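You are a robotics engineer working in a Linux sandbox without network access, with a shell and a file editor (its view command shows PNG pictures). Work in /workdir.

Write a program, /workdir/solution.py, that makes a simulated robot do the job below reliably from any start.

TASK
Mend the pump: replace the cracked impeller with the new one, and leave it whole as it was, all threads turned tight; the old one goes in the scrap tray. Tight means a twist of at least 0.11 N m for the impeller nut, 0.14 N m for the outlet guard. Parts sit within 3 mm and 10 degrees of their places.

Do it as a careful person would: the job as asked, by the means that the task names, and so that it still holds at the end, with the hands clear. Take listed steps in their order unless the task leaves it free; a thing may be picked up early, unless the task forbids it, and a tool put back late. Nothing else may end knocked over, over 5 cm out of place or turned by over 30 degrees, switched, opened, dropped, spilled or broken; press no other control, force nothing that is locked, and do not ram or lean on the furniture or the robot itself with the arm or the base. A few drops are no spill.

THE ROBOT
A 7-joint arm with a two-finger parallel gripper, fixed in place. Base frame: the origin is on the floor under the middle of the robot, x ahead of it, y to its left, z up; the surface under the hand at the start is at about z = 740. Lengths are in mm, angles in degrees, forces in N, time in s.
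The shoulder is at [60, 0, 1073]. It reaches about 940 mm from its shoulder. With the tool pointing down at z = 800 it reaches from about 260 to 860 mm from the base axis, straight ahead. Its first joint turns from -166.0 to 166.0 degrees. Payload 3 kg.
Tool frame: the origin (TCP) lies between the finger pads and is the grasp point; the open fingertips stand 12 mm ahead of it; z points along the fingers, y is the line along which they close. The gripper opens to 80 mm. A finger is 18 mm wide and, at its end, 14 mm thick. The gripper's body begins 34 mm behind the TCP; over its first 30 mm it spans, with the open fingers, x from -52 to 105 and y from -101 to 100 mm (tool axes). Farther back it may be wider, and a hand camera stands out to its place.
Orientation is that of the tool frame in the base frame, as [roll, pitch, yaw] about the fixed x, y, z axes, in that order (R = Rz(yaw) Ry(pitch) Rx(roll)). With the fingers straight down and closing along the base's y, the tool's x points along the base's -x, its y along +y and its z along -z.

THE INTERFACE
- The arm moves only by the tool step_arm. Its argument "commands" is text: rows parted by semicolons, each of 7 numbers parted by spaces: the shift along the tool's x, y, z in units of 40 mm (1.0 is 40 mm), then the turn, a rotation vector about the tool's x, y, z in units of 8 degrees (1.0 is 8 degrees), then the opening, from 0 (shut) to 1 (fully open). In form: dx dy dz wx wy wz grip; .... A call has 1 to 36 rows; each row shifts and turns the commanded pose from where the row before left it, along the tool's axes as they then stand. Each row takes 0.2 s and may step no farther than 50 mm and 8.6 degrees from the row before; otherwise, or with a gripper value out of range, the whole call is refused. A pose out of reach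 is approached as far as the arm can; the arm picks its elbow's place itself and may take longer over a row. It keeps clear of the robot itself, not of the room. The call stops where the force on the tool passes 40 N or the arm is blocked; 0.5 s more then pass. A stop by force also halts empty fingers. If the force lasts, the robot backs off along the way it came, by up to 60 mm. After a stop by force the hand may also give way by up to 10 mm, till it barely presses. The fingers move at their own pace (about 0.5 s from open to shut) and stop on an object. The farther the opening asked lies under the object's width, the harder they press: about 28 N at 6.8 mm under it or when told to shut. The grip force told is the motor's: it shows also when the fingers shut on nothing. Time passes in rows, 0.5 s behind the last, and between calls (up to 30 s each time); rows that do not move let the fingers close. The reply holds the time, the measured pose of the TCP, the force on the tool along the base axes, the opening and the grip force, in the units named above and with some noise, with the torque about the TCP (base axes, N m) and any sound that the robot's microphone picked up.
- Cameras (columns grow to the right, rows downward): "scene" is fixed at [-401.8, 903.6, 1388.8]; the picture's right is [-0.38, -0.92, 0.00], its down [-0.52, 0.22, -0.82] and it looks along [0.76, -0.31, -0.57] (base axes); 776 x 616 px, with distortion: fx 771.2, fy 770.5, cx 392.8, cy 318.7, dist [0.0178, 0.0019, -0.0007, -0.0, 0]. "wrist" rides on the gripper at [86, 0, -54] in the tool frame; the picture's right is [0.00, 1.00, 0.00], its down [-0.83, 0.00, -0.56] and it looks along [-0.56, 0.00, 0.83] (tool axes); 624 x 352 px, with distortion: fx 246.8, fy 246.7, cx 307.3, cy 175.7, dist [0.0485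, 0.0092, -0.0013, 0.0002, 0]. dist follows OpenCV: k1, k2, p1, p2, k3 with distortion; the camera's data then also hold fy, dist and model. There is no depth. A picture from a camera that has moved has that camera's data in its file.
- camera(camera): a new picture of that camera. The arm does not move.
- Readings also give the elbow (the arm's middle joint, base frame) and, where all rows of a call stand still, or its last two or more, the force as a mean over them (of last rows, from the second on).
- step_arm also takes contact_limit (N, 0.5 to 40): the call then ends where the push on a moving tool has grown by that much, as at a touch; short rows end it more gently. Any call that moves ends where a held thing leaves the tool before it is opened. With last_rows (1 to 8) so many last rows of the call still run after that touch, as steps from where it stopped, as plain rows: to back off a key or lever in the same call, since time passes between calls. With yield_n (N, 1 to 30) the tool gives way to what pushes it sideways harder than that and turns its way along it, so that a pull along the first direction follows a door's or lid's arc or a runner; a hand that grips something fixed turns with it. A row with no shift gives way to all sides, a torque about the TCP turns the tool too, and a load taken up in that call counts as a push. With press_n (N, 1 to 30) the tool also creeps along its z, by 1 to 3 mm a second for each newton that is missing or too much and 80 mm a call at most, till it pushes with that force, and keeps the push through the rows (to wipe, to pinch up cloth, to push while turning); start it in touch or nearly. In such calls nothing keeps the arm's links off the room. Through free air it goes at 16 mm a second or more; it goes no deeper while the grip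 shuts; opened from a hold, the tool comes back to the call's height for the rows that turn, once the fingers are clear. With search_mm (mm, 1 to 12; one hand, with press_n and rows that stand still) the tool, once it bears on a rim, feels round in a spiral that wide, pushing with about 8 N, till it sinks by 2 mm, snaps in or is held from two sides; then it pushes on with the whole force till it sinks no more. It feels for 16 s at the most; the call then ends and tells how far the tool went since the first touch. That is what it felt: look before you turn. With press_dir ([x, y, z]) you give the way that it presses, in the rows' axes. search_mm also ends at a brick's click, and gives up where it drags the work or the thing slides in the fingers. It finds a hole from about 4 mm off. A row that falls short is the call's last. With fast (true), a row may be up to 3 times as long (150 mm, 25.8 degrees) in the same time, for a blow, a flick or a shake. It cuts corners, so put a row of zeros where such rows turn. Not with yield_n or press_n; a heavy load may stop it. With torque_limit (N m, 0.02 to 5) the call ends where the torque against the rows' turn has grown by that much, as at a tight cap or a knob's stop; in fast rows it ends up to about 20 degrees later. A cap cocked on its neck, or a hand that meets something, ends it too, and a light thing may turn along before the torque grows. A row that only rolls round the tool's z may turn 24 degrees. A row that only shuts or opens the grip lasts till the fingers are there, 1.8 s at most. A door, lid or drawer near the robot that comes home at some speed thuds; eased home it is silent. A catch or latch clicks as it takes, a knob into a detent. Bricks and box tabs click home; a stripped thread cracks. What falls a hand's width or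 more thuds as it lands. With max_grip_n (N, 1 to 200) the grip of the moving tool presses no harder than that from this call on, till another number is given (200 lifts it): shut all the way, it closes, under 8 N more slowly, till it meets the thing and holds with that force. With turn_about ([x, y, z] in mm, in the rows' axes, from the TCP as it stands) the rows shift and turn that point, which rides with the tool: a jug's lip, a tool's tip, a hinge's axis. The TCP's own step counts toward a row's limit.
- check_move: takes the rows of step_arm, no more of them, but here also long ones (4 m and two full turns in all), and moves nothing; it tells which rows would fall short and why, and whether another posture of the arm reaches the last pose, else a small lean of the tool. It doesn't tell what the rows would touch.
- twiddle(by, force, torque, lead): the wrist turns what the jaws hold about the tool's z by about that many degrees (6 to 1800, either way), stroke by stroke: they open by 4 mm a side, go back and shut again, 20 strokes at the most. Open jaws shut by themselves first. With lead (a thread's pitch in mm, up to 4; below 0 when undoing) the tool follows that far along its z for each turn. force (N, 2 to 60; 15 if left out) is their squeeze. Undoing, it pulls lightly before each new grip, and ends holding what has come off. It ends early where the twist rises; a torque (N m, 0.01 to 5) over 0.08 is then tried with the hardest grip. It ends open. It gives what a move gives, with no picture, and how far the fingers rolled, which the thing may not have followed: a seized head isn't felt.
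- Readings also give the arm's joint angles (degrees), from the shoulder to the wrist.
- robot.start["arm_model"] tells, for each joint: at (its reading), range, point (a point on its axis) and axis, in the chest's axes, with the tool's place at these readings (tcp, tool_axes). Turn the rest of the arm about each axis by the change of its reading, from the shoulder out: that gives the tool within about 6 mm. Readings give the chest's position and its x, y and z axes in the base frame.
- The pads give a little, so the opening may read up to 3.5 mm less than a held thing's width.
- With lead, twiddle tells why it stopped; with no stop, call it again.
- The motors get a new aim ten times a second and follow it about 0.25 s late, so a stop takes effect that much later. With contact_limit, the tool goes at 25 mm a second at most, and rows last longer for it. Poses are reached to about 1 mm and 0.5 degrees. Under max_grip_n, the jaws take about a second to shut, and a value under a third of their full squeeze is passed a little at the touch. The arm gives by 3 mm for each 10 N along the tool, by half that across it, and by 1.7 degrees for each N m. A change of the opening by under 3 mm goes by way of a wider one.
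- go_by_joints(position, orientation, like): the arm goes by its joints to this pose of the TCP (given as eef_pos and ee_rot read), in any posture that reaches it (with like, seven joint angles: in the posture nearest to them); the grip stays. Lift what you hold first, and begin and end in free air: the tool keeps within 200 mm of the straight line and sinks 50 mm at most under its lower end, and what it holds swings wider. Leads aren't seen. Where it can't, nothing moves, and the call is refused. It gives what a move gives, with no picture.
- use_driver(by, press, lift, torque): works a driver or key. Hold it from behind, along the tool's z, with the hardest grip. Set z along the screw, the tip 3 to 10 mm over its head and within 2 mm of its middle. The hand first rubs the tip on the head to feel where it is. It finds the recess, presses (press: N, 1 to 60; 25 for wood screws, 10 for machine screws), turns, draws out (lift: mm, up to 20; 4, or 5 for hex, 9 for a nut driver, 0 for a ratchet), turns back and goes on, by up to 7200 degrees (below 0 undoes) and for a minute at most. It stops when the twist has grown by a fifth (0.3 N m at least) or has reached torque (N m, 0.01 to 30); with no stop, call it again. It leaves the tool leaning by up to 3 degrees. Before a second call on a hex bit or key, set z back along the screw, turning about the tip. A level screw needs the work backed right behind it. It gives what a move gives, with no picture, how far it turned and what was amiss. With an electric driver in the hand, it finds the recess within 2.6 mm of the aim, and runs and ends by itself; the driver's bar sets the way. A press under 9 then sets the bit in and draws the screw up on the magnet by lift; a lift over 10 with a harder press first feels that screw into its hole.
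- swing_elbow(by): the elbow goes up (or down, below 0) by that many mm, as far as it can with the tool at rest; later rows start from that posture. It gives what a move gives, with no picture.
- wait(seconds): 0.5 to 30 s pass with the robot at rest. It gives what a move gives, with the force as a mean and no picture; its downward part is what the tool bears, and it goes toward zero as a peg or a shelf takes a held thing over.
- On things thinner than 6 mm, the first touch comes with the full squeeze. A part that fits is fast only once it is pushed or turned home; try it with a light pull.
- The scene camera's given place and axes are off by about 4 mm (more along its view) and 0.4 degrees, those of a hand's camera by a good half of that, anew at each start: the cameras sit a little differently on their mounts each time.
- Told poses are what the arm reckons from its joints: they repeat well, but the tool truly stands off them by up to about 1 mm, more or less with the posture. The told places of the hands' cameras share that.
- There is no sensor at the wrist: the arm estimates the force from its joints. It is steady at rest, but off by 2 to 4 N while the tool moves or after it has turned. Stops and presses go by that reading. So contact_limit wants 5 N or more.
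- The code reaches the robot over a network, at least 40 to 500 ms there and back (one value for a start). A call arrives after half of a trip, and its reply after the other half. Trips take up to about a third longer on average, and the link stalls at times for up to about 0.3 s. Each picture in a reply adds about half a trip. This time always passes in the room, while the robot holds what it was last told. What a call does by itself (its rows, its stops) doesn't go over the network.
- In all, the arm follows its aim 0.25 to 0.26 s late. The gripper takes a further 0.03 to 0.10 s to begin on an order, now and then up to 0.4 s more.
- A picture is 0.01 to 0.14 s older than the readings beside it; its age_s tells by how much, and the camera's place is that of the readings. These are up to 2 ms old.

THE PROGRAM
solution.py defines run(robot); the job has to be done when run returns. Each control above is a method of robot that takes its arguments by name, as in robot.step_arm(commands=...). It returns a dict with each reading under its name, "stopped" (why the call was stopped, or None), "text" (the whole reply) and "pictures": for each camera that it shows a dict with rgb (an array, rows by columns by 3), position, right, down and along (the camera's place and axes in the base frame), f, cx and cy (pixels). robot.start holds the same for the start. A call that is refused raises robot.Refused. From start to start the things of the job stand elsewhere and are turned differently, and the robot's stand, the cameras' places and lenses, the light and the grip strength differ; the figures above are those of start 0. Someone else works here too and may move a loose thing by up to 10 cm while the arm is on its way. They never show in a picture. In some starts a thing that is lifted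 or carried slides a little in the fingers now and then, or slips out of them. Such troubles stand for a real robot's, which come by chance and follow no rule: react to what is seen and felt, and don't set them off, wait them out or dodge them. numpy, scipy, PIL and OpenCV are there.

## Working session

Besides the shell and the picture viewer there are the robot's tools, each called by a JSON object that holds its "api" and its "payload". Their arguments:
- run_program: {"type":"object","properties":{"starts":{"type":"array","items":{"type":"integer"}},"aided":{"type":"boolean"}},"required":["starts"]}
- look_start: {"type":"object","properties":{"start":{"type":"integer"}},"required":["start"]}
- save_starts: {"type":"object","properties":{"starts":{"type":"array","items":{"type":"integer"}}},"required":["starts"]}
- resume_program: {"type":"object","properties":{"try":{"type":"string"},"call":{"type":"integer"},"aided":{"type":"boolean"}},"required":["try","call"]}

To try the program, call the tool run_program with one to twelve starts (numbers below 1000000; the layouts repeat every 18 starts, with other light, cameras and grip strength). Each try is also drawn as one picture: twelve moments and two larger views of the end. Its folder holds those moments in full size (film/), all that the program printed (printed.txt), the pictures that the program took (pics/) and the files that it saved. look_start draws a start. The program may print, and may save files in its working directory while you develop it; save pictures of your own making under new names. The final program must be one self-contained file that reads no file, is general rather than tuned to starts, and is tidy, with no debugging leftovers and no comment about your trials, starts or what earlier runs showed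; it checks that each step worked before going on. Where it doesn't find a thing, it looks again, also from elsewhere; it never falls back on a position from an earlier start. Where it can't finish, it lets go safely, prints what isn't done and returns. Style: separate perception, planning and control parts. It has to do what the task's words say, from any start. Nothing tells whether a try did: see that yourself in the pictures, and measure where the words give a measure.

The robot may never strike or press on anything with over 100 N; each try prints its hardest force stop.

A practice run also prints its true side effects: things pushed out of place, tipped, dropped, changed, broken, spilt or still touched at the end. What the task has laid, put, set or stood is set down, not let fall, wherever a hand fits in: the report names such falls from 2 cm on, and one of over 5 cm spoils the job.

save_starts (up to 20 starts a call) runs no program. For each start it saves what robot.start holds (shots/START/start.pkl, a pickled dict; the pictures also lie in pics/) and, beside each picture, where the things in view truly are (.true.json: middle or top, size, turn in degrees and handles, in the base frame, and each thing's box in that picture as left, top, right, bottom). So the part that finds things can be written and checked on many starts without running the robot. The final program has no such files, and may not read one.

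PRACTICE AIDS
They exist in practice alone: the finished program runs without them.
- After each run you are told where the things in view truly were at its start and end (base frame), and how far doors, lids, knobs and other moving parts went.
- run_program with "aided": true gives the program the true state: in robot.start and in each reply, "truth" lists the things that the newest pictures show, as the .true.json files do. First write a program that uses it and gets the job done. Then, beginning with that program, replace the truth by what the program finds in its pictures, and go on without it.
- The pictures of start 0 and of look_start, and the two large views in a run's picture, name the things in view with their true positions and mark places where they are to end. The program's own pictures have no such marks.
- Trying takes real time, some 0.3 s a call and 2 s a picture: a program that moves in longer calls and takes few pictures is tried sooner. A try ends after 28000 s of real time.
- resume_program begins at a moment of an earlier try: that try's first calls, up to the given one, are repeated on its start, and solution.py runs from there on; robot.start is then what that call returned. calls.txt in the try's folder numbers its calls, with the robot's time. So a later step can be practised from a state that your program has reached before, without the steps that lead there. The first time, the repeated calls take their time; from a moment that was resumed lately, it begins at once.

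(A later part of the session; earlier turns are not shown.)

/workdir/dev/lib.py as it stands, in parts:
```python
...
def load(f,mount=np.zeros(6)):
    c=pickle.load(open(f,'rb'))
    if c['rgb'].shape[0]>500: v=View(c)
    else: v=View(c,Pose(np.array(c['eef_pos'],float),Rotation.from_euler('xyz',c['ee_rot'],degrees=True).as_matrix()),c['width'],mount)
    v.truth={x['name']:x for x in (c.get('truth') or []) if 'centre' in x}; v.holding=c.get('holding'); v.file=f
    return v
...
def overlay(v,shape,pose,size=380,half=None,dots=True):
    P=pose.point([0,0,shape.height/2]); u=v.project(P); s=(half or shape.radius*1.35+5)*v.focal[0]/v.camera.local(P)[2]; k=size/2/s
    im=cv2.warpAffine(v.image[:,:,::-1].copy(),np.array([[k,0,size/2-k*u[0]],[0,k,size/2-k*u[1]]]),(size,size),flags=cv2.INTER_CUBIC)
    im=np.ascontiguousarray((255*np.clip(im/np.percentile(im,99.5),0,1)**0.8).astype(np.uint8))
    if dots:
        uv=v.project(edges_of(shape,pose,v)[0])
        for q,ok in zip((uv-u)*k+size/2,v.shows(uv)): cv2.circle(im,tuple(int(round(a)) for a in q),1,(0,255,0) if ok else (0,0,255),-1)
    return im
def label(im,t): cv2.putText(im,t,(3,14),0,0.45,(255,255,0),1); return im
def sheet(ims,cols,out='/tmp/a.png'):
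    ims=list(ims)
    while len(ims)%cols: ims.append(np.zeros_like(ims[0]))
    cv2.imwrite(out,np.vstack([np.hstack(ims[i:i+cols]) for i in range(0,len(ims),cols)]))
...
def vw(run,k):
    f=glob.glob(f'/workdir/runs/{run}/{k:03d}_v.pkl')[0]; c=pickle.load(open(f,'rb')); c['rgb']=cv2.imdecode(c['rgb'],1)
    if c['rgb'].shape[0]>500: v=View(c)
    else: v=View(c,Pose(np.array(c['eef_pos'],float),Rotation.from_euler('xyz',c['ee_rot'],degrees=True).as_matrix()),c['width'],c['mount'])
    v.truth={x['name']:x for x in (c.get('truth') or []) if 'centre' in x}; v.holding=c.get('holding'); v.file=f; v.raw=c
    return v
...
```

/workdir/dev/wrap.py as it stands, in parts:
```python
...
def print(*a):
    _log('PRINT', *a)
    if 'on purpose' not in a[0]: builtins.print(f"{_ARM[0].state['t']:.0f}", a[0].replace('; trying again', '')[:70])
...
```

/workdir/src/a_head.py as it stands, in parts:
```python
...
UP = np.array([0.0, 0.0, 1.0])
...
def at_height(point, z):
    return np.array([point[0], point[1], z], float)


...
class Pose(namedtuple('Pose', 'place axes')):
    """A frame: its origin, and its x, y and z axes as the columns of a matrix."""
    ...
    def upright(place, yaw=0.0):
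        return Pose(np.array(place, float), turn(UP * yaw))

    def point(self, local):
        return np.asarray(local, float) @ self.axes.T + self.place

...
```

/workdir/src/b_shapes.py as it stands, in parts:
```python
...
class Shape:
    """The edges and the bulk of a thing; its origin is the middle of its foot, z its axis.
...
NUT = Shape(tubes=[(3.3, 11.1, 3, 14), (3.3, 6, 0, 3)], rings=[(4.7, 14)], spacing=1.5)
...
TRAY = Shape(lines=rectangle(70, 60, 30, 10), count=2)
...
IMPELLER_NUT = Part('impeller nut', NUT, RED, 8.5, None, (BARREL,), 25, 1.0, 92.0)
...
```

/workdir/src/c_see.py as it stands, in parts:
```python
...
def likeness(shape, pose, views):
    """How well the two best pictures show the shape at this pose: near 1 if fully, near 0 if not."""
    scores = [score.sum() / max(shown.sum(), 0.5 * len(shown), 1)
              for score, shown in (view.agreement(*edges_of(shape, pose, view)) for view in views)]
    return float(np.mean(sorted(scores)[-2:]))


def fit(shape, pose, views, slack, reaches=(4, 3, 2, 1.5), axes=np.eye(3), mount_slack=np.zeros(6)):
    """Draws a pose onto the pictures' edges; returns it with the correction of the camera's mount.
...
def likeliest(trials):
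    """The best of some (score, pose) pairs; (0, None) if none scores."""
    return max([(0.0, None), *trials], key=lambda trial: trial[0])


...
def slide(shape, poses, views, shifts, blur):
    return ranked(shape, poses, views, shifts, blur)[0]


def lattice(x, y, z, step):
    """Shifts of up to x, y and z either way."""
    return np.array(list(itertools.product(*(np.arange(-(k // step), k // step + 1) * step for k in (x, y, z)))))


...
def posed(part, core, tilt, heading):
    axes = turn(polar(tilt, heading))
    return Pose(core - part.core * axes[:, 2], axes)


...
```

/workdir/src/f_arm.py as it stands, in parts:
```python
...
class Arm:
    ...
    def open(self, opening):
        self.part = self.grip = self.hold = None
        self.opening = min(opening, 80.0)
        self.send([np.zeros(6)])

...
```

```bash
cd /workdir/runs; grep -n "" 031_start4/log.txt | cut -c1-210 | sed -n '42,50p;84,150p'
```

```text
42:  264.5 feel  False #14 3.3s w23.0 z858.7 
43:  268.5 feel  False #14 7.6s w23.0 z889.2 
44:  268.5 find_held impeller nut (0.90 <[-1.1 -0.1 14.2] tilt 179 yaw 87>) #15 0.0s w23.0 z889.2 TRUE [219.0, 643.0] [875.0, 890.0] yaw 27.0 tilt 0
45:  268.5 free_spot impeller nut [342.1 397.5 740.2] #15 0.1s w23.0 z889.2 TRUE [219.0, 643.0] [875.0, 890.0] yaw 27.0 tilt 0
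46:  268.5 choose  (<[341.5 396.8 754.5] tw -5 lean 0> grip22.5) #15 0.6s w23.0 z889.2 
47:  280.3 feel  True #15 6.3s w23.0 z753.7 
48:  280.3 lower  -0.77 #15 10.5s w23.0 z753.7 
49:  280.3 > let_go
50:  282.4 > take cracked impeller
84:  379.1 find_part impeller nut (0.82 <[341.1 397.5 757.3] tilt 178 yaw -128>) #31 0.3s w37.3 z940.6 TRUE [341.0, 397.0] [740.0, 754.0] yaw -179.0 tilt 0
85:  379.1 locate impeller nut <[341.1 397.5 757.3] tilt 178 yaw -128> #31 6.6s w37.3 z940.6 TRUE [341.0, 397.0] [740.0, 754.0] yaw -179.0 tilt 0
86:  379.1 > close_in impeller nut
87:  379.1 choose  (<[345.1 400.8 759. ] tw -15 lean 50> grip22.5) #31 0.9s w37.3 z940.6 
88:  388.9 track impeller nut (0.79 <[341.7 397.9 757.3] tilt 178 yaw -128>) #32 TRUE [341.0, 397.0] [740.0, 754.0] yaw -179.0 tilt 0
89:  393.1 track impeller nut (0.82 <[341.4 397.7 757.3] tilt 178 yaw -128>) #33 TRUE [341.0, 397.0] [740.0, 754.0] yaw -179.0 tilt 0
90:  398.2 feel  False #33 1.3s w40.3 z759.0 
91:  399.2 seize impeller nut None #33 1.2s w22.0 z759.2 TRUE [341.0, 398.0] [740.0, 754.0] yaw -178.0 tilt 0
92:  403.2 feel  False #33 4.0s w22.0 z789.1 
93:  405.4 free_spot impeller nut [333.1 406.5 740.2] #33 0.1s w22.0 z937.9 TRUE [340.0, 397.0] [919.0, 933.0] yaw -178.0 tilt 0
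94:  405.4 choose  (<[329.  399.4 757.7] tw 4 lean 34> grip22.5) #33 0.7s w22.0 z937.9 
95:  415.9 PRINT the hand does not get to its place; trying again
96:  415.9 > free_hand
97:  418.9 feel  False #33 3.7s w22.0 z940.3 
98:  418.9 free_spot impeller nut [333.1 406.5 740.2] #33 0.1s w22.0 z940.3 TRUE [334.0, 406.0] [916.0, 950.0] yaw 159.0 tilt 84
99:  418.9 SHORT row 5 (row 5: joint 6 at its end (1 is at the shoulder); short by 65.0 mm and 0.0 degrees; another p
100:  418.9 choose  (<[327.8 400.2 757.7] tw -6 lean 34> grip22.5) #33 1.0s w22.0 z940.3 
101:  432.8 PRINT the hand does not get to its place
102:  436.1 > take impeller nut
103:  441.7 find_part impeller nut (0.80 <[313.6 386.1 755. ] tilt 177 yaw 13>) #35 0.3s w40.0 z940.6 TRUE [314.0, 386.0] [740.0, 754.0] yaw 99.0 tilt 180
104:  441.7 locate impeller nut <[313.6 386.1 755. ] tilt 177 yaw 13> #35 5.8s w40.0 z940.6 TRUE [314.0, 386.0] [740.0, 754.0] yaw 99.0 tilt 180
105:  441.7 > close_in impeller nut
106:  441.7 choose  (<[314.9 389.7 757.3] tw 194 lean 34> grip22.5) #35 0.5s w40.0 z940.6 
107:  451.7 track impeller nut (0.67 <[315.1 390.  755. ] tilt 177 yaw 13>) #36 TRUE [314.0, 386.0] [740.0, 754.0] yaw 99.0 tilt 180
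108:  461.4 find_part impeller nut (0.80 <[313.7 385.9 755.9] tilt 178 yaw 71>) #38 0.6s w50.1 z940.2 TRUE [314.0, 386.0] [740.0, 754.0] yaw 99.0 tilt 180
109:  461.4 locate impeller nut <[313.7 385.9 755.9] tilt 178 yaw 71> #38 11.6s w50.1 z940.2 TRUE [314.0, 386.0] [740.0, 754.0] yaw 99.0 tilt 180
110:  461.4 choose  (<[310.8 388.4 758. ] tw -97 lean 34> grip22.5) #38 1.0s w50.1 z940.2 
111:  472.2 track impeller nut (0.66 <[308.8 390.1 755.9] tilt 178 yaw 71>) #39 TRUE [314.0, 386.0] [740.0, 754.0] yaw 99.0 tilt 180
112:  481.2 find_part impeller nut (0.80 <[313.8 386.  755.8] tilt 177 yaw 74>) #41 0.4s w50.1 z940.3 TRUE [314.0, 386.0] [740.0, 754.0] yaw 99.0 tilt 180
113:  481.2 locate impeller nut <[313.8 386.  755.8] tilt 177 yaw 74> #41 6.3s w50.1 z940.3 TRUE [314.0, 386.0] [740.0, 754.0] yaw 99.0 tilt 180
114:  481.2 choose  (<[310.8 388.6 757.8] tw -97 lean 34> grip22.5) #41 0.9s w50.1 z940.3 
115:  493.7 track impeller nut (0.67 <[308.4 390.4 755.8] tilt 177 yaw 74>) #42 TRUE [314.0, 386.0] [740.0, 754.0] yaw 99.0 tilt 180
116:  502.5 find_part impeller nut (0.81 <[313.7 386.1 755.9] tilt 179 yaw 101>) #44 0.3s w50.1 z940.8 TRUE [314.0, 386.0] [740.0, 754.0] yaw 99.0 tilt 180
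117:  502.5 locate impeller nut <[313.7 386.1 755.9] tilt 179 yaw 101> #44 7.2s w50.1 z940.8 TRUE [314.0, 386.0] [740.0, 754.0] yaw 99.0 tilt 180
118:  502.5 choose  (<[310.7 388.6 757.8] tw -97 lean 35> grip22.5) #44 0.6s w50.1 z940.8 
119:  514.8 track impeller nut (0.68 <[308.6 390.4 755.9] tilt 179 yaw 101>) #45 TRUE [314.0, 386.0] [740.0, 754.0] yaw 99.0 tilt 180
120:  523.7 find_part impeller nut (0.81 <[313.9 386.  756.1] tilt 179 yaw 96>) #47 0.3s w50.1 z939.6 TRUE [314.0, 386.0] [740.0, 754.0] yaw 99.0 tilt 180
121:  523.7 locate impeller nut <[313.9 386.  756.1] tilt 179 yaw 96> #47 6.1s w50.1 z939.6 TRUE [314.0, 386.0] [740.0, 754.0] yaw 99.0 tilt 180
122:  523.7 choose  (<[310.9 388.5 758. ] tw -97 lean 35> grip22.5) #47 1.0s w50.1 z939.6 
123:  536.0 track impeller nut (0.68 <[307.9 390.9 756.1] tilt 179 yaw 96>) #48 TRUE [314.0, 386.0] [740.0, 754.0] yaw 99.0 tilt 180
124:  544.9 find_part impeller nut (0.79 <[313.9 386.1 755.9] tilt 179 yaw 42>) #50 1.0s w50.1 z940.7 TRUE [314.0, 386.0] [740.0, 754.0] yaw 99.0 tilt 180
125:  544.9 locate impeller nut <[313.9 386.1 755.9] tilt 179 yaw 42> #50 6.6s w50.1 z940.7 TRUE [314.0, 386.0] [740.0, 754.0] yaw 99.0 tilt 180
126:  544.9 choose  (<[310.9 388.6 758.2] tw -97 lean 35> grip22.5) #50 1.1s w50.1 z940.7 
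127:  556.6 track impeller nut (0.67 <[308.4 390.4 755.9] tilt 179 yaw 42>) #51 TRUE [314.0, 386.0] [740.0, 754.0] yaw 99.0 tilt 180
128:  565.5 find_part impeller nut (0.80 <[313.8 386.3 755. ] tilt 178 yaw 51>) #53 0.6s w50.1 z939.9 TRUE [314.0, 386.0] [740.0, 754.0] yaw 99.0 tilt 180
129:  565.5 locate impeller nut <[313.8 386.3 755. ] tilt 178 yaw 51> #53 11.3s w50.1 z939.9 TRUE [314.0, 386.0] [740.0, 754.0] yaw 99.0 tilt 180
130:  565.5 PRINT the hand cannot get at the impeller nut; trying again
131:  565.5 > free_hand
132:  567.0 > take impeller nut
133:  571.9 find_part impeller nut (0.79 <[313.8 386.2 755.6] tilt 178 yaw 93>) #55 0.7s w68.0 z941.1 TRUE [314.0, 386.0] [740.0, 754.0] yaw 99.0 tilt 180
134:  571.9 locate impeller nut <[313.8 386.2 755.6] tilt 178 yaw 93> #55 5.4s w68.0 z941.1 TRUE [314.0, 386.0] [740.0, 754.0] yaw 99.0 tilt 180
135:  571.9 > close_in impeller nut
136:  571.9 choose  (<[310.5 388.2 757.7] tw -87 lean 34> grip22.5) #55 1.0s w68.0 z941.1 
137:  581.3 track impeller nut (0.68 <[308.3 388.7 755.6] tilt 178 yaw 93>) #56 TRUE [314.0, 386.0] [740.0, 754.0] yaw 99.0 tilt 180
138:  590.1 find_part impeller nut (0.81 <[313.7 385.9 755.9] tilt 179 yaw 87>) #58 0.3s w50.1 z941.1 TRUE [314.0, 386.0] [740.0, 754.0] yaw 99.0 tilt 180
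139:  590.1 locate impeller nut <[313.7 385.9 755.9] tilt 179 yaw 87> #58 8.6s w50.1 z941.1 TRUE [314.0, 386.0] [740.0, 754.0] yaw 99.0 tilt 180
140:  590.1 choose  (<[310.7 388.4 757.9] tw -97 lean 35> grip22.5) #58 0.7s w50.1 z941.1 
141:  600.0 track impeller nut (0.67 <[308.  390.8 755.9] tilt 179 yaw 87>) #59 TRUE [314.0, 386.0] [740.0, 754.0] yaw 99.0 tilt 180
142:  608.9 find_part impeller nut (0.81 <[313.6 386.4 755. ] tilt 178 yaw 102>) #61 0.3s w50.1 z940.8 TRUE [314.0, 386.0] [740.0, 754.0] yaw 99.0 tilt 180
143:  608.9 locate impeller nut <[313.6 386.4 755. ] tilt 178 yaw 102> #61 6.6s w50.1 z940.8 TRUE [314.0, 386.0] [740.0, 754.0] yaw 99.0 tilt 180
144:  608.9 choose  (<[309.8 389.6 756.7] tw 83 lean 46> grip22.5) #61 0.8s w50.1 z940.8 
145:  619.2 track impeller nut (0.80 <[313.5 386.1 755. ] tilt 178 yaw 102>) #62 TRUE [314.0, 386.0] [740.0, 754.0] yaw 99.0 tilt 180
146:  623.7 track impeller nut (0.79 <[313.4 386.  755. ] tilt 178 yaw 102>) #63 TRUE [314.0, 386.0] [740.0, 754.0] yaw 99.0 tilt 180
147:  631.2 feel  False #63 2.4s w40.0 z756.4 
148:  632.2 seize impeller nut None #63 1.5s w22.2 z756.3 TRUE [314.0, 386.0] [740.0, 754.0] yaw 99.0 tilt 180
149:  636.2 feel  False #63 3.7s w22.2 z785.7 
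150:  638.4 free_spot impeller nut [333.1 406.5 740.2] #63 0.1s w22.2 z937.7 TRUE [314.0, 386.0] [922.0, 936.0] yaw 99.0 tilt 180
```

```bash
cd /workdir; cat > /tmp/v.py <<'EOF'
import sys; sys.path.insert(0,'/workdir/dev')
from lib import *
N='impeller nut'; c=[]
for run in ('031_start4','031_start8','031_start0'):
    for f in sorted(glob.glob(f'runs/{run}/*_v.pkl')):
        k=int(os.path.basename(f)[:3]); d=pickle.load(open(f,'rb')); t=[x for x in d['truth'] or [] if x['name']==N]
        if t and k>29 and d['position'][2]<1200:
            t=t[0]; c.append((run,k,t['tilt'],round(np.linalg.norm(np.array(t['centre'])-d['position'])),d['holding'],t['centre'],t['foot_top_z']))
near=[x for x in c if x[3]<150]
print([(x[0][-1],x[1],x[2],x[3],bool(x[4])) for x in near])
pick=[]
for lo,hi,n in ((0,10,6),(10,170,12),(170,181,6)):
    q=[x for x in near if lo<=x[2]<hi]; pick+=q[::max(1,len(q)//n)][:n]
sheet([label(overlay(vw(x[0],x[1]),NUT,Pose.upright(np.array(x[5])-7*UP),220,dots=False),f'{x[0][-1]} #{x[1]} t{x[2]} {x[6]}') for x in pick],6)
EOF
python3 /tmp/v.py
```

```text
[('4', 32, 0, 147, False), ('4', 33, 0, 125, False), ('4', 36, 180, 142, False), ('4', 39, 180, 142, False), ('4', 42, 180, 142, False), ('4', 45, 180, 142, False), ('4', 48, 180, 142, False), ('4', 51, 180, 142, False), ('4', 56, 180, 143, False), ('4', 59, 180, 142, False), ('4', 62, 180, 144, False), ('4', 63, 180, 123, False), ('4', 68, 90, 138, False), ('4', 69, 90, 117, False), ('4', 70, 90, 103, True), ('4', 75, 90, 138, False), ('4', 80, 90, 137, False), ('4', 81, 90, 118, False), ('4', 82, 90, 103, True), ('4', 83, 98, 103, True), ('4', 86, 90, 136, False), ('4', 87, 90, 112, False), ('4', 88, 90, 97, True), ('4', 89, 91, 97, True), ('4', 94, 90, 139, False), ('4', 99, 90, 138, False), ('4',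 100, 90, 117, False), ('4', 101, 90, 102, True), ('4', 102, 97, 101, True), ('4', 105, 90, 140, False), ('4', 106, 90, 116, False), ('4', 107, 90, 101, True), ('4', 108, 84, 101, True), ('4', 113, 90, 138, False), ('4', 116, 90, 136, False), ('4', 117, 90, 113, False), ('4', 120, 90, 138, False), ('4', 121, 90, 115, False), ('4', 122, 90, 101, True), ('4', 123, 87, 100, True), ('8', 34, 0, 143, False), ('8', 37, 0, 143, False), ('8', 38, 0, 121, False), ('8', 39, 0, 109, True), ('8', 42, 0, 144, False), ('8', 45, 0, 143, False), ('8', 46, 0, 123, False), ('8', 49, 0, 144, False), ('8', 52, 0, 143, False), ('8', 55, 0, 143, False), ('8', 58, 0, 144, False), ('8', 63, 0, 143, False), ('8', 66, 0, 143, False), ('8', 69, 0, 142, False), ('8', 72, 0, 143, False), ('8', 75, 0, 142, False), ('8', 78, 0, 143, False), ('8', 83, 0, 143, False), ('8', 86, 0, 143, False), ('8', 89, 0, 144, False), ('8', 92, 0, 143, False), ('8', 95, 0, 143, False), ('8', 98, 0, 142, False), ('8', 103, 0, 143, False), ('8', 106, 0, 143, False), ('8', 109, 0, 143, False), ('8', 112, 0, 142, False), ('8', 115, 0, 143, False), ('8', 118, 0, 144, False), ('8', 123, 0, 143, False), ('8', 126, 0, 143, False), ('8', 129, 0, 142, False), ('8', 132, 0, 143, False), ('8', 135, 0, 143, False), ('8', 138, 0, 144, False), ('8', 143, 0, 143, False), ('8', 146, 0, 143, False), ('8', 149, 0, 142, False), ('8', 152, 0, 142, False), ('0', 31, 0, 149, False), ('0', 32, 0, 126, False), ('0', 35, 0, 149, False), ('0', 36, 0, 125, False), ('0', 50, 0, 142, False), ('0', 51, 0, 117, False), ('0', 56, 90, 137, False), ('0', 57, 90, 116, False), ('0', 62, 90, 142, False), ('0', 67, 90, 142, False), ('0', 72, 90, 138, False), ('0', 77, 90, 136, False), ('0', 82, 90, 139, False), ('0', 91, 90, 137, False), ('0', 96, 90, 142,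 False), ('0', 101, 90, 142, False), ('0', 106, 90, 142, False)]
```

View /tmp/a.png

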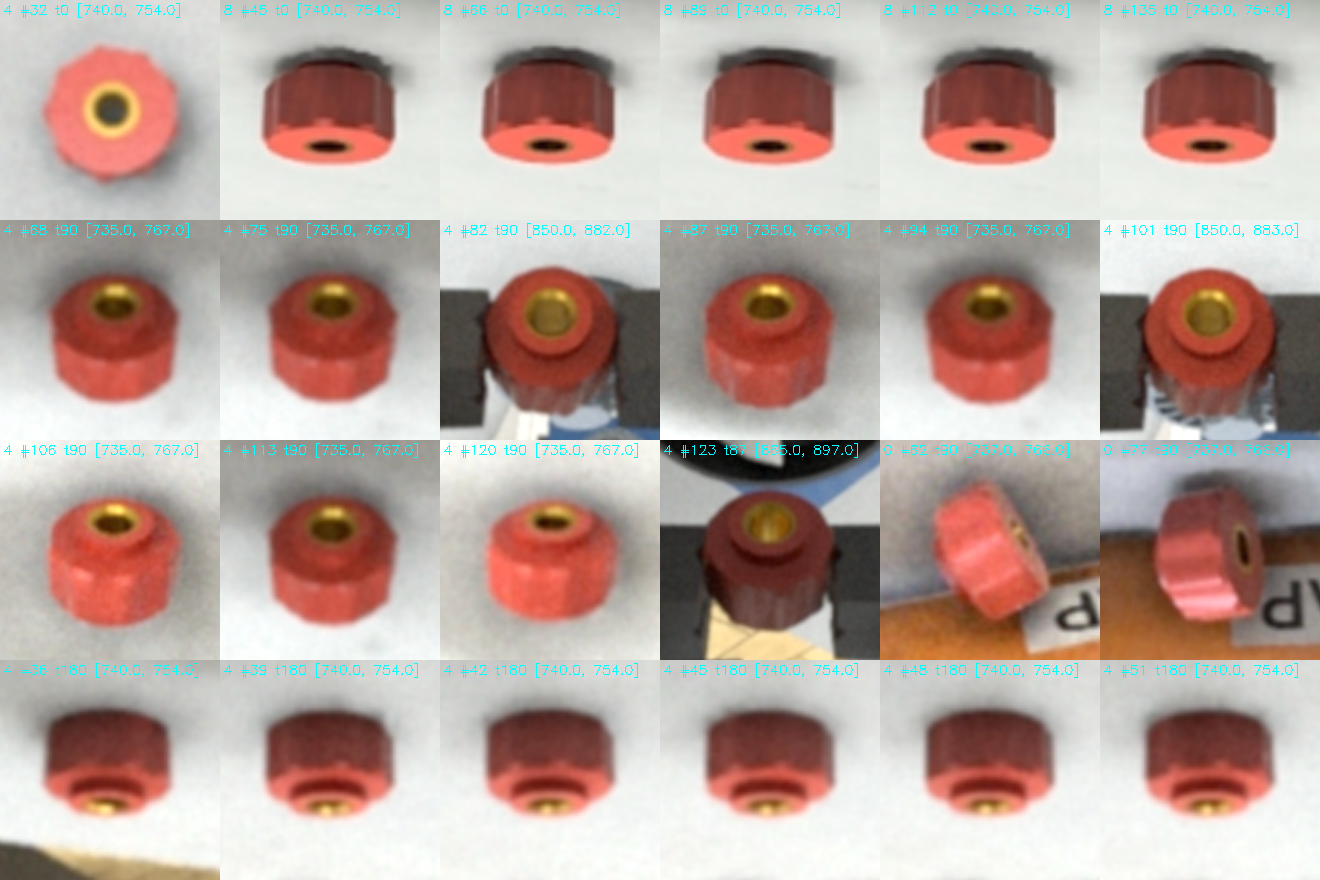

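```bash
cd /workdir/runs; grep -n "" 031_start4/log.txt | cut -c1-190 | sed -n '150,185p'; echo; grep -n "" 031_start0/log.txt | cut -c1-190 | awk -F: '$1>68 && $1<100'; grep -n "" 031_start0/log.txt | grep -B5 -m2 "arm stopped" | cut -c1-330
```

```text
150:  638.4 free_spot impeller nut [333.1 406.5 740.2] #63 0.1s w22.2 z937.7 TRUE [314.0, 386.0] [922.0, 936.0] yaw 99.0 tilt 180
151:  638.4 choose  (<[329.5 400.3 758.9] tw 4 lean 34> grip22.5) #63 1.0s w22.2 z937.7 
152:  654.8 feel  True #63 2.6s w22.2 z759.9 
153:  654.8 lower  0.97 #63 12.2s w22.2 z759.9 
154:  654.8 > let_go
155:  664.1 find_part impeller nut (0.55 <[334.6 402.9 741. ] tilt 21 yaw 0>) #65 1.9s w40.2 z940.2 TRUE [336.0, 404.0] [735.0, 767.0] yaw -31.0 tilt 90
156:  672.6 find_part impeller nut (0.57 <[337.5 408.8 743.1] tilt 10 yaw -0>) #67 0.4s w40.2 z940.6 TRUE [336.0, 404.0] [735.0, 767.0] yaw -31.0 tilt 90
157:  672.6 locate impeller nut <[337.5 408.8 743.1] tilt 10 yaw -0> #67 17.0s w40.2 z940.6 TRUE [336.0, 404.0] [735.0, 767.0] yaw -31.0 tilt 90
158:  672.6 > close_in impeller nut
159:  672.6 choose  (<[337.  406.5 758.5] tw 4 lean 10> grip22.5) #67 0.3s w40.2 z940.6 
160:  680.1 track impeller nut (0.46 <[336.1 406.5 743.1] tilt 10 yaw -0>) #68 TRUE [336.0, 404.0] [735.0, 767.0] yaw -31.0 tilt 90
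161:  684.4 track impeller nut (0.49 <[336.7 407.4 743.1] tilt 10 yaw -0>) #69 TRUE [336.0, 404.0] [735.0, 767.0] yaw -31.0 tilt 90
162:  692.2 feel  False #69 0.9s w40.2 z759.1 
163:  693.2 seize impeller nut None #69 0.5s w22.8 z759.1 TRUE [335.0, 404.0] [735.0, 767.0] yaw -30.0 tilt 90
164:  697.2 feel  False #69 4.2s w22.8 z788.1 
165:  698.8 find_held impeller nut (0.37 <[ 3.1  0.4 25. ] tilt 177 yaw -55>) #70 0.0s w22.8 z874.2 TRUE [335.0, 404.0] [850.0, 882.0] yaw -30.0 tilt 90
166:  698.8 PRINT the impeller nut does not sit well in the fingers; trying again
167:  698.8 > free_hand
168:  702.0 feel  False #70 4.3s w22.8 z894.3 
169:  702.0 free_spot impeller nut [333.1 406.5 740.2] #70 0.1s w22.8 z894.3 TRUE [336.0, 405.0] [871.0, 903.0] yaw -30.0 tilt 90
170:  702.0 choose  (<[333.6 407.3 756.3] tw 4 lean 0> grip22.5) #70 0.4s w22.8 z894.3 
171:  711.4 feel  True #70 3.1s w22.8 z759.8 
172:  711.4 lower  3.47 #70 12.8s w22.8 z759.8 
173:  711.4 > let_go
174:  713.4 > take impeller nut
175:  718.9 find_part impeller nut (0.55 <[329.  407.3 742.8] tilt 24 yaw 0>) #72 2.7s w39.6 z940.2 TRUE [332.0, 403.0] [735.0, 767.0] yaw -30.0 tilt 90
176:  728.2 find_part impeller nut (0.60 <[333.7 406.5 743.4] tilt 10 yaw -0>) #74 0.5s w39.6 z940.8 TRUE [332.0, 403.0] [735.0, 767.0] yaw -30.0 tilt 90
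177:  728.2 locate impeller nut <[333.7 406.5 743.4] tilt 10 yaw -0> #74 15.5s w39.6 z940.8 TRUE [332.0, 403.0] [735.0, 767.0] yaw -30.0 tilt 90
178:  728.2 > close_in impeller nut
179:  728.2 choose  (<[332.5 404.6 757.2] tw 4 lean 10> grip22.5) #74 0.5s w39.6 z940.8 
180:  734.9 track impeller nut (0.53 <[330.8 401.6 743.4] tilt 10 yaw -0>) #75 TRUE [332.0, 403.0] [735.0, 767.0] yaw -30.0 tilt 90
181:  740.6 find_part impeller nut (0.54 <[329.6 404.9 739.2] tilt 14 yaw 0>) #77 2.8s w49.7 z939.9 TRUE [332.0, 403.0] [735.0, 767.0] yaw -30.0 tilt 90
182:  750.0 find_part impeller nut (0.55 <[333.6 406.7 743. ] tilt 9 yaw -0>) #79 1.0s w49.7 z940.0 TRUE [332.0, 403.0] [735.0, 767.0] yaw -30.0 tilt 90
183:  750.0 locate impeller nut <[333.6 406.7 743. ] tilt 9 yaw -0> #79 17.3s w49.7 z940.0 TRUE [332.0, 403.0] [735.0, 767.0] yaw -30.0 tilt 90
184:  750.0 choose  (<[332.8 404.9 757.2] tw 4 lean 9> grip22.5) #79 0.6s w49.7 z940.0 
185:  759.7 track impeller nut (0.53 <[331.9 403.2 743. ] tilt 9 yaw -0>) #80 TRUE [332.0, 403.0] [735.0, 767.0] yaw -30.0 tilt 90

69:  312.7 track cracked impeller (0.75 <[290.2 643.9 806.9] tilt 0 yaw 15>) #23 TRUE [290.0, 643.0] [807.0, 832.0] yaw -45.0 tilt 0
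70:  317.6 feel  False #23 2.9s w37.1 z835.0 
71:  318.6 seize cracked impeller None #23 2.0s w18.7 z834.9 TRUE [290.0, 644.0] [807.0, 832.0] yaw -45.0 tilt 0
72:  322.6 feel  False #23 6.1s w18.7 z865.5 
73:  323.6 find_held cracked impeller (0.73 <[ 0.2  0.  27. ] tilt 179 yaw -56>) #24 0.1s w18.7 z884.7 TRUE [290.0, 643.0] [857.0, 882.0] yaw -45.0 tilt 0
74:  323.6 choose  (<[158.6 828.5 776.4] tw 167 lean 16> grip19) #24 1.1s w18.7 z884.7 
75:  329.2 find_tray  (0.69 <[143.1 831.5 740.6] tilt 0 yaw 46>) #25 0.3s w18.7 z883.0 
76:  329.2 choose  (<[141.  827.7 776.4] tw 156 lean 16> grip19) #25 1.8s w18.7 z883.0 
77:  332.1 find_tray  (0.72 <[156.  831.8 740.6] tilt 0 yaw 136>) #26 0.3s w18.7 z889.2 
78:  332.1 choose  (<[154.5 827.7 776.4] tw 167 lean 16> grip19) #26 2.0s w18.7 z889.2 
79:  334.1 find_tray  (0.69 <[143.4 831.5 740.6] tilt 0 yaw 46>) #27 0.2s w18.7 z890.3 
80:  334.1 choose  (<[141.2 827.7 776.4] tw 156 lean 16> grip19) #27 1.4s w18.7 z890.3 
81:  335.9 find_tray  (0.73 <[158.3 834.1 740.6] tilt 0 yaw 136>) #28 0.2s w18.7 z890.1 
82:  335.9 PRINT the scrap tray does not keep its place; trying again
83:  335.9 > free_hand
84:  339.3 feel  False #28 4.3s w18.7 z910.1 
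85:  339.3 free_spot cracked impeller [ 29.  718.6 740.6] #28 0.1s w18.7 z910.1 TRUE [144.0, 832.0] [870.0, 914.0] yaw 120.0 tilt 12
86:  339.3 choose  (<[ 29.1 718.9 767.8] tw -2 lean 0> grip19) #28 0.4s w18.7 z910.1 
87:  350.4 feel  True #28 4.4s w18.7 z771.4 
88:  350.4 lower  3.63 #28 9.5s w18.7 z771.4 
89:  350.4 > let_go
90:  352.6 > take cracked impeller
91:  358.0 find_part cracked impeller (0.65 <[ 33.  719.2 740.7] tilt 0 yaw 89>) #30 1.0s w36.7 z940.5 TRUE [33.0, 719.0] [740.0, 765.0] yaw -30.0 tilt 0
92:  358.0 locate cracked impeller <[ 33.  719.2 740.6] tilt 0 yaw 89> #30 7.1s w36.7 z940.5 TRUE [33.0, 719.0] [740.0, 765.0] yaw -30.0 tilt 0
93:  358.0 > close_in cracked impeller
94:  358.0 choose  (<[ 33.  719.2 767.6] tw -3 lean 0> grip19) #30 1.2s w36.7 z940.5 
95:  364.9 track cracked impeller (0.69 <[ 33.2 718.6 740.6] tilt 0 yaw 89>) #31 TRUE [33.0, 719.0] [740.0, 765.0] yaw -30.0 tilt 0
96:  366.1 track cracked impeller (0.68 <[ 33.4 718.8 740.6] tilt 0 yaw 89>) #32 TRUE [33.0, 719.0] [740.0, 765.0] yaw -30.0 tilt 0
97:  374.0 feel  False #32 2.1s w36.7 z767.5 
98:  375.0 seize cracked impeller None #32 1.3s w18.7 z767.6 TRUE [33.0, 719.0] [740.0, 765.0] yaw -30.0 tilt 0
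99:  379.0 feel  False #32 3.5s w18.7 z798.0 
211:  859.5 find_part impeller nut (0.52 <[143.4 765.2 780.6] tilt 109 yaw 19>) #108 2.5s w50.0 z940.7 TRUE [132.0, 758.0] [737.0, 766.0] yaw -112.0 tilt 90
212:  868.8 find_part impeller nut (0.49 <[129.3 753.6 760.2] tilt 144 yaw -30>) #110 5.5s w50.0 z941.0 TRUE [132.0, 758.0] [737.0, 766.0] yaw -112.0 tilt 90
213:  892.1 find_part impeller nut (0.58 <[550.2 335.9 751.6] tilt 76 yaw 5>) #116 1.0s w50.0 z1040.5 TRUE [132.0, 758.0] [737.0, 766.0] yaw -112.0 tilt 90
214:  892.1 locate impeller nut <[550.2 335.9 751.6] tilt 76 yaw 5> #116 47.9s w50.0 z1040.5 TRUE [132.0, 758.0] [737.0, 766.0] yaw -112.0 tilt 90
215:  892.1 choose  (<[561.  339.1 758.4] tw -19 lean 44> grip22.5) #116 1.2s w50.0 z1040.5 
216:  903.3 PRINT the arm stopped: stopped in row 17: the force on the tool passed its limit at 53 N (the readings are from after the stop); the commanded pose is now the measured one; trying again
--
218:  906.1 > take impeller nut
219:  913.7 find_part impeller nut (0.58 <[550.1 336.  751.7] tilt 75 yaw 5>) #118 1.5s w68.0 z1040.3 TRUE [132.0, 758.0] [737.0, 766.0] yaw -112.0 tilt 90
220:  913.7 locate impeller nut <[550.1 336.  751.7] tilt 75 yaw 5> #118 8.3s w68.0 z1040.3 TRUE [132.0, 758.0] [737.0, 766.0] yaw -112.0 tilt 90
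221:  913.7 > close_in impeller nut
222:  913.7 choose  (<[560.8 339.1 758.7] tw -19 lean 43> grip22.5) #118 1.3s w68.0 z1040.3 
223:  925.1 PRINT the arm stopped: stopped in row 17: the force on the tool passed its limit at 56 N (the readings are from after the stop); the commanded pose is now the measured one; trying again
```

View /workdir/runs/031_start0/film.png

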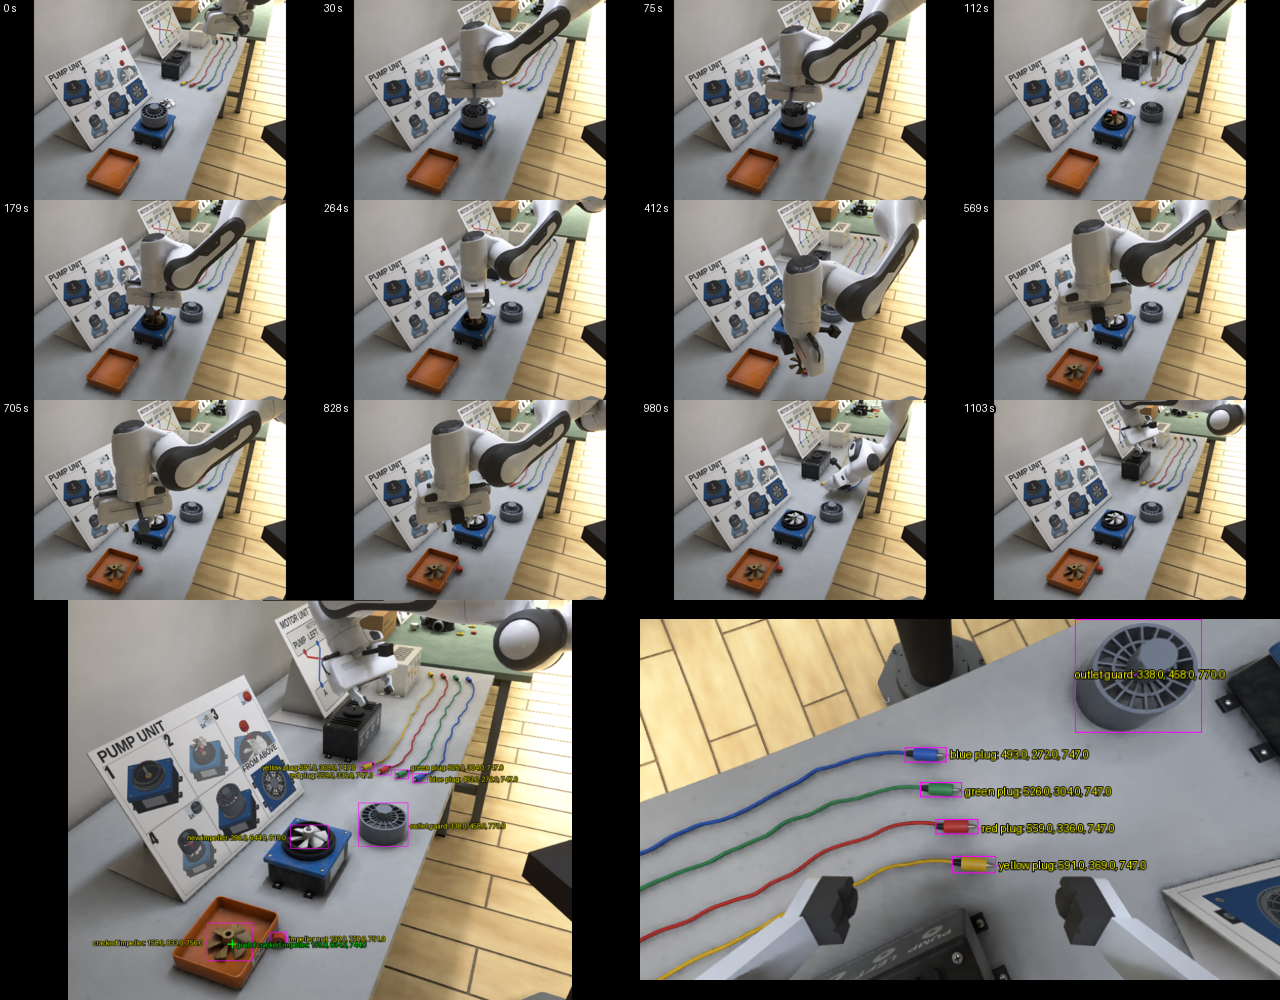

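```bash
cd /workdir; cat > dev/geo_nut.py <<'EOF'
import sys; sys.path.insert(0,'/workdir/dev')
from lib import *
N='impeller nut'
sets=[('031_start4',(32,33)),('031_start4',(34,35,36,39,62,63)),('031_start8',(37,38,45,46)),('031_start4',(64,65,66,67,68,69)),('031_start4',(78,79,80,81)),('031_start4',(82,)),('031_start4',(101,)),('031_start4',(123,))]
D=[]
for run,ks in sets:
    V=[vw(run,k) for k in ks]; t=V[-1].truth[N]; c=np.array(t['centre'])
    if t['tilt'] in (0,180): P=[posed(IMPELLER_NUT,at_height(c,748.5 if t['tilt']==0 else 745.5),t['tilt'],0)]
    else: P=[posed(IMPELLER_NUT,c,90,h) for h in range(0,360,15)]
    D.append((V,P))
def ev(q,P0=None):
    S=Shape(tubes=[(q[0],q[1],q[2],14),(q[0],q[3],0,q[2])],rings=[(q[4],14),(q[4],0)],spacing=1.5); out=[]
    for i,(V,P) in enumerate(D):
        tr=[]
        for p in ([P0[i]] if P0 else P):
            p=slide(S,[p],V,lattice(2,2,2,1.0),1.0) if not P0 else p
            p=fit(S,p,V,[2,2,2,8,8,8] if len(P)>1 else [2,2,0,0,0,0],(3,2,1.5))[0]; tr.append((np.mean([likeness(S,p,[v]) for v in V]),p))
        out.append(likeliest(tr))
    return S,out
q=np.array([3.3,11.1,3,7,4.7]); S,out=ev(q); P0=[p for _,p in out]
best=np.mean([s for s,_ in out]); print(best)
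for it in range(3):
    for j in range(5):
        for d in (-0.3,0.3,-0.15,0.15):
            r=q.copy(); r[j]+=d; S2,o2=ev(r,P0); m=np.mean([s for s,_ in o2])
            if m>best: best,q,S,out=m,r,S2,o2
    print(q,best)
print([(round(s,2),round(p.tilt)) for s,p in out])
sheet([overlay(V[-1],S,p,300) for (V,_),(s,p) in zip(D,out)],4)
EOF
python3 dev/geo_nut.py
```

```text
0.6564321753793203
[ 3.75 11.1   2.85  7.15  4.7 ] 0.6759928141551357
[ 4.05 11.1   3.15  7.15  4.85] 0.6846175461432504
[ 4.2  11.1   3.15  7.15  4.85] 0.6847153071869334
[(np.float64(0.84), 0), (np.float64(0.73), 180), (np.float64(0.34), 0), (np.float64(0.65), 89), (np.float64(0.69), 89), (np.float64(0.78), 89), (np.float64(0.75), 90), (np.float64(0.69), 86)]
```

View /tmp/a.png

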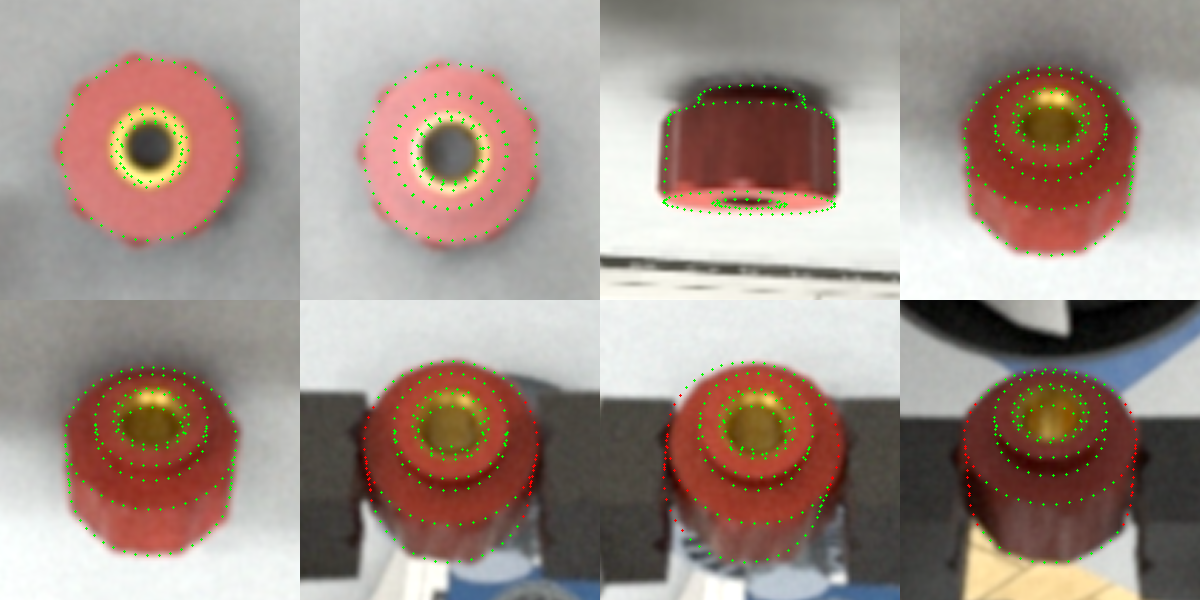

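```bash
cd /workdir; cat > dev/test_tray.py <<'EOF'
import sys,re; sys.path.insert(0,'/workdir/dev')
from lib import *
for f in sorted(glob.glob('/workdir/runs/0[23][671]_start*/log.txt')):
    run=f.split('/')[-2]; L=[l for l in open(f) if ' find_tray ' in l]
    m=re.search(r'<\[(.*?)\] tilt 0 yaw (.*?)>',L[0]); P=Pose.upright(np.array(m.group(1).split(),float),float(m.group(2))); o=[]
    for l in L[1:3]:
        v=vw(run,int(re.search(r'#(\d+)',l).group(1))); f=lambda P: round(likeness(TRAY,fit(TRAY,P,[v],[4,4,0,0,0,4],(5,4,3,2))[0],[v]),2)
        o.append((f(P),[f(Pose(P.point(d),P.axes)) for d in ([25,0,0],[0,25,0],[-25,0,0],[0,-25,0],[30,30,0])]))
    print(run,o)
EOF
python3 dev/test_tray.py
```

```text
026_start0 [(0.66, [0.47, 0.22, 0.22, 0.38, 0.06])]
027_start17 [(0.6, [0.26, 0.24, 0.26, 0.34, -0.02]), (0.77, [0.32, 0.53, 0.44, 0.25, 0.06])]
027_start18 [(0.62, [0.39, 0.39, 0.2, 0.34, 0.06]), (0.84, [0.35, 0.7, 0.41, 0.33, 0.08])]
027_start19 [(0.82, [0.44, 0.33, 0.49, 0.22, 0.06])]
027_start20 [(0.71, [0.33, 0.49, 0.23, 0.35, 0.08])]
027_start21 [(0.68, [0.23, 0.41, 0.22, 0.29, 0.01])]
027_start22 [(0.72, [0.27, 0.4, 0.29, 0.31, -0.03])]
027_start23 [(0.67, [0.36, 0.23, 0.28, 0.5, 0.05])]
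027_start24 [(0.61, [0.25, 0.35, 0.33, 0.23, -0.06])]
027_start25 [(0.75, [0.41, 0.28, 0.58, 0.21, 0.05])]
027_start26 [(0.67, [0.26, 0.21, 0.36, 0.41, -0.05])]
027_start27 [(0.64, [0.34, 0.28, 0.23, 0.43, 0.07])]
027_start28 [(0.72, [0.32, 0.43, 0.24, 0.33, -0.04])]
031_start0 [(0.62, [0.38, 0.33, 0.19, 0.29, 0.06]), (0.71, [0.33, 0.29, 0.21, 0.33, -0.02])]
031_start4 [(0.7, [0.29, 0.41, 0.29, 0.29, -0.07])]
031_start8 [(0.64, [0.23, 0.28, 0.25, 0.49, -0.13])]
```

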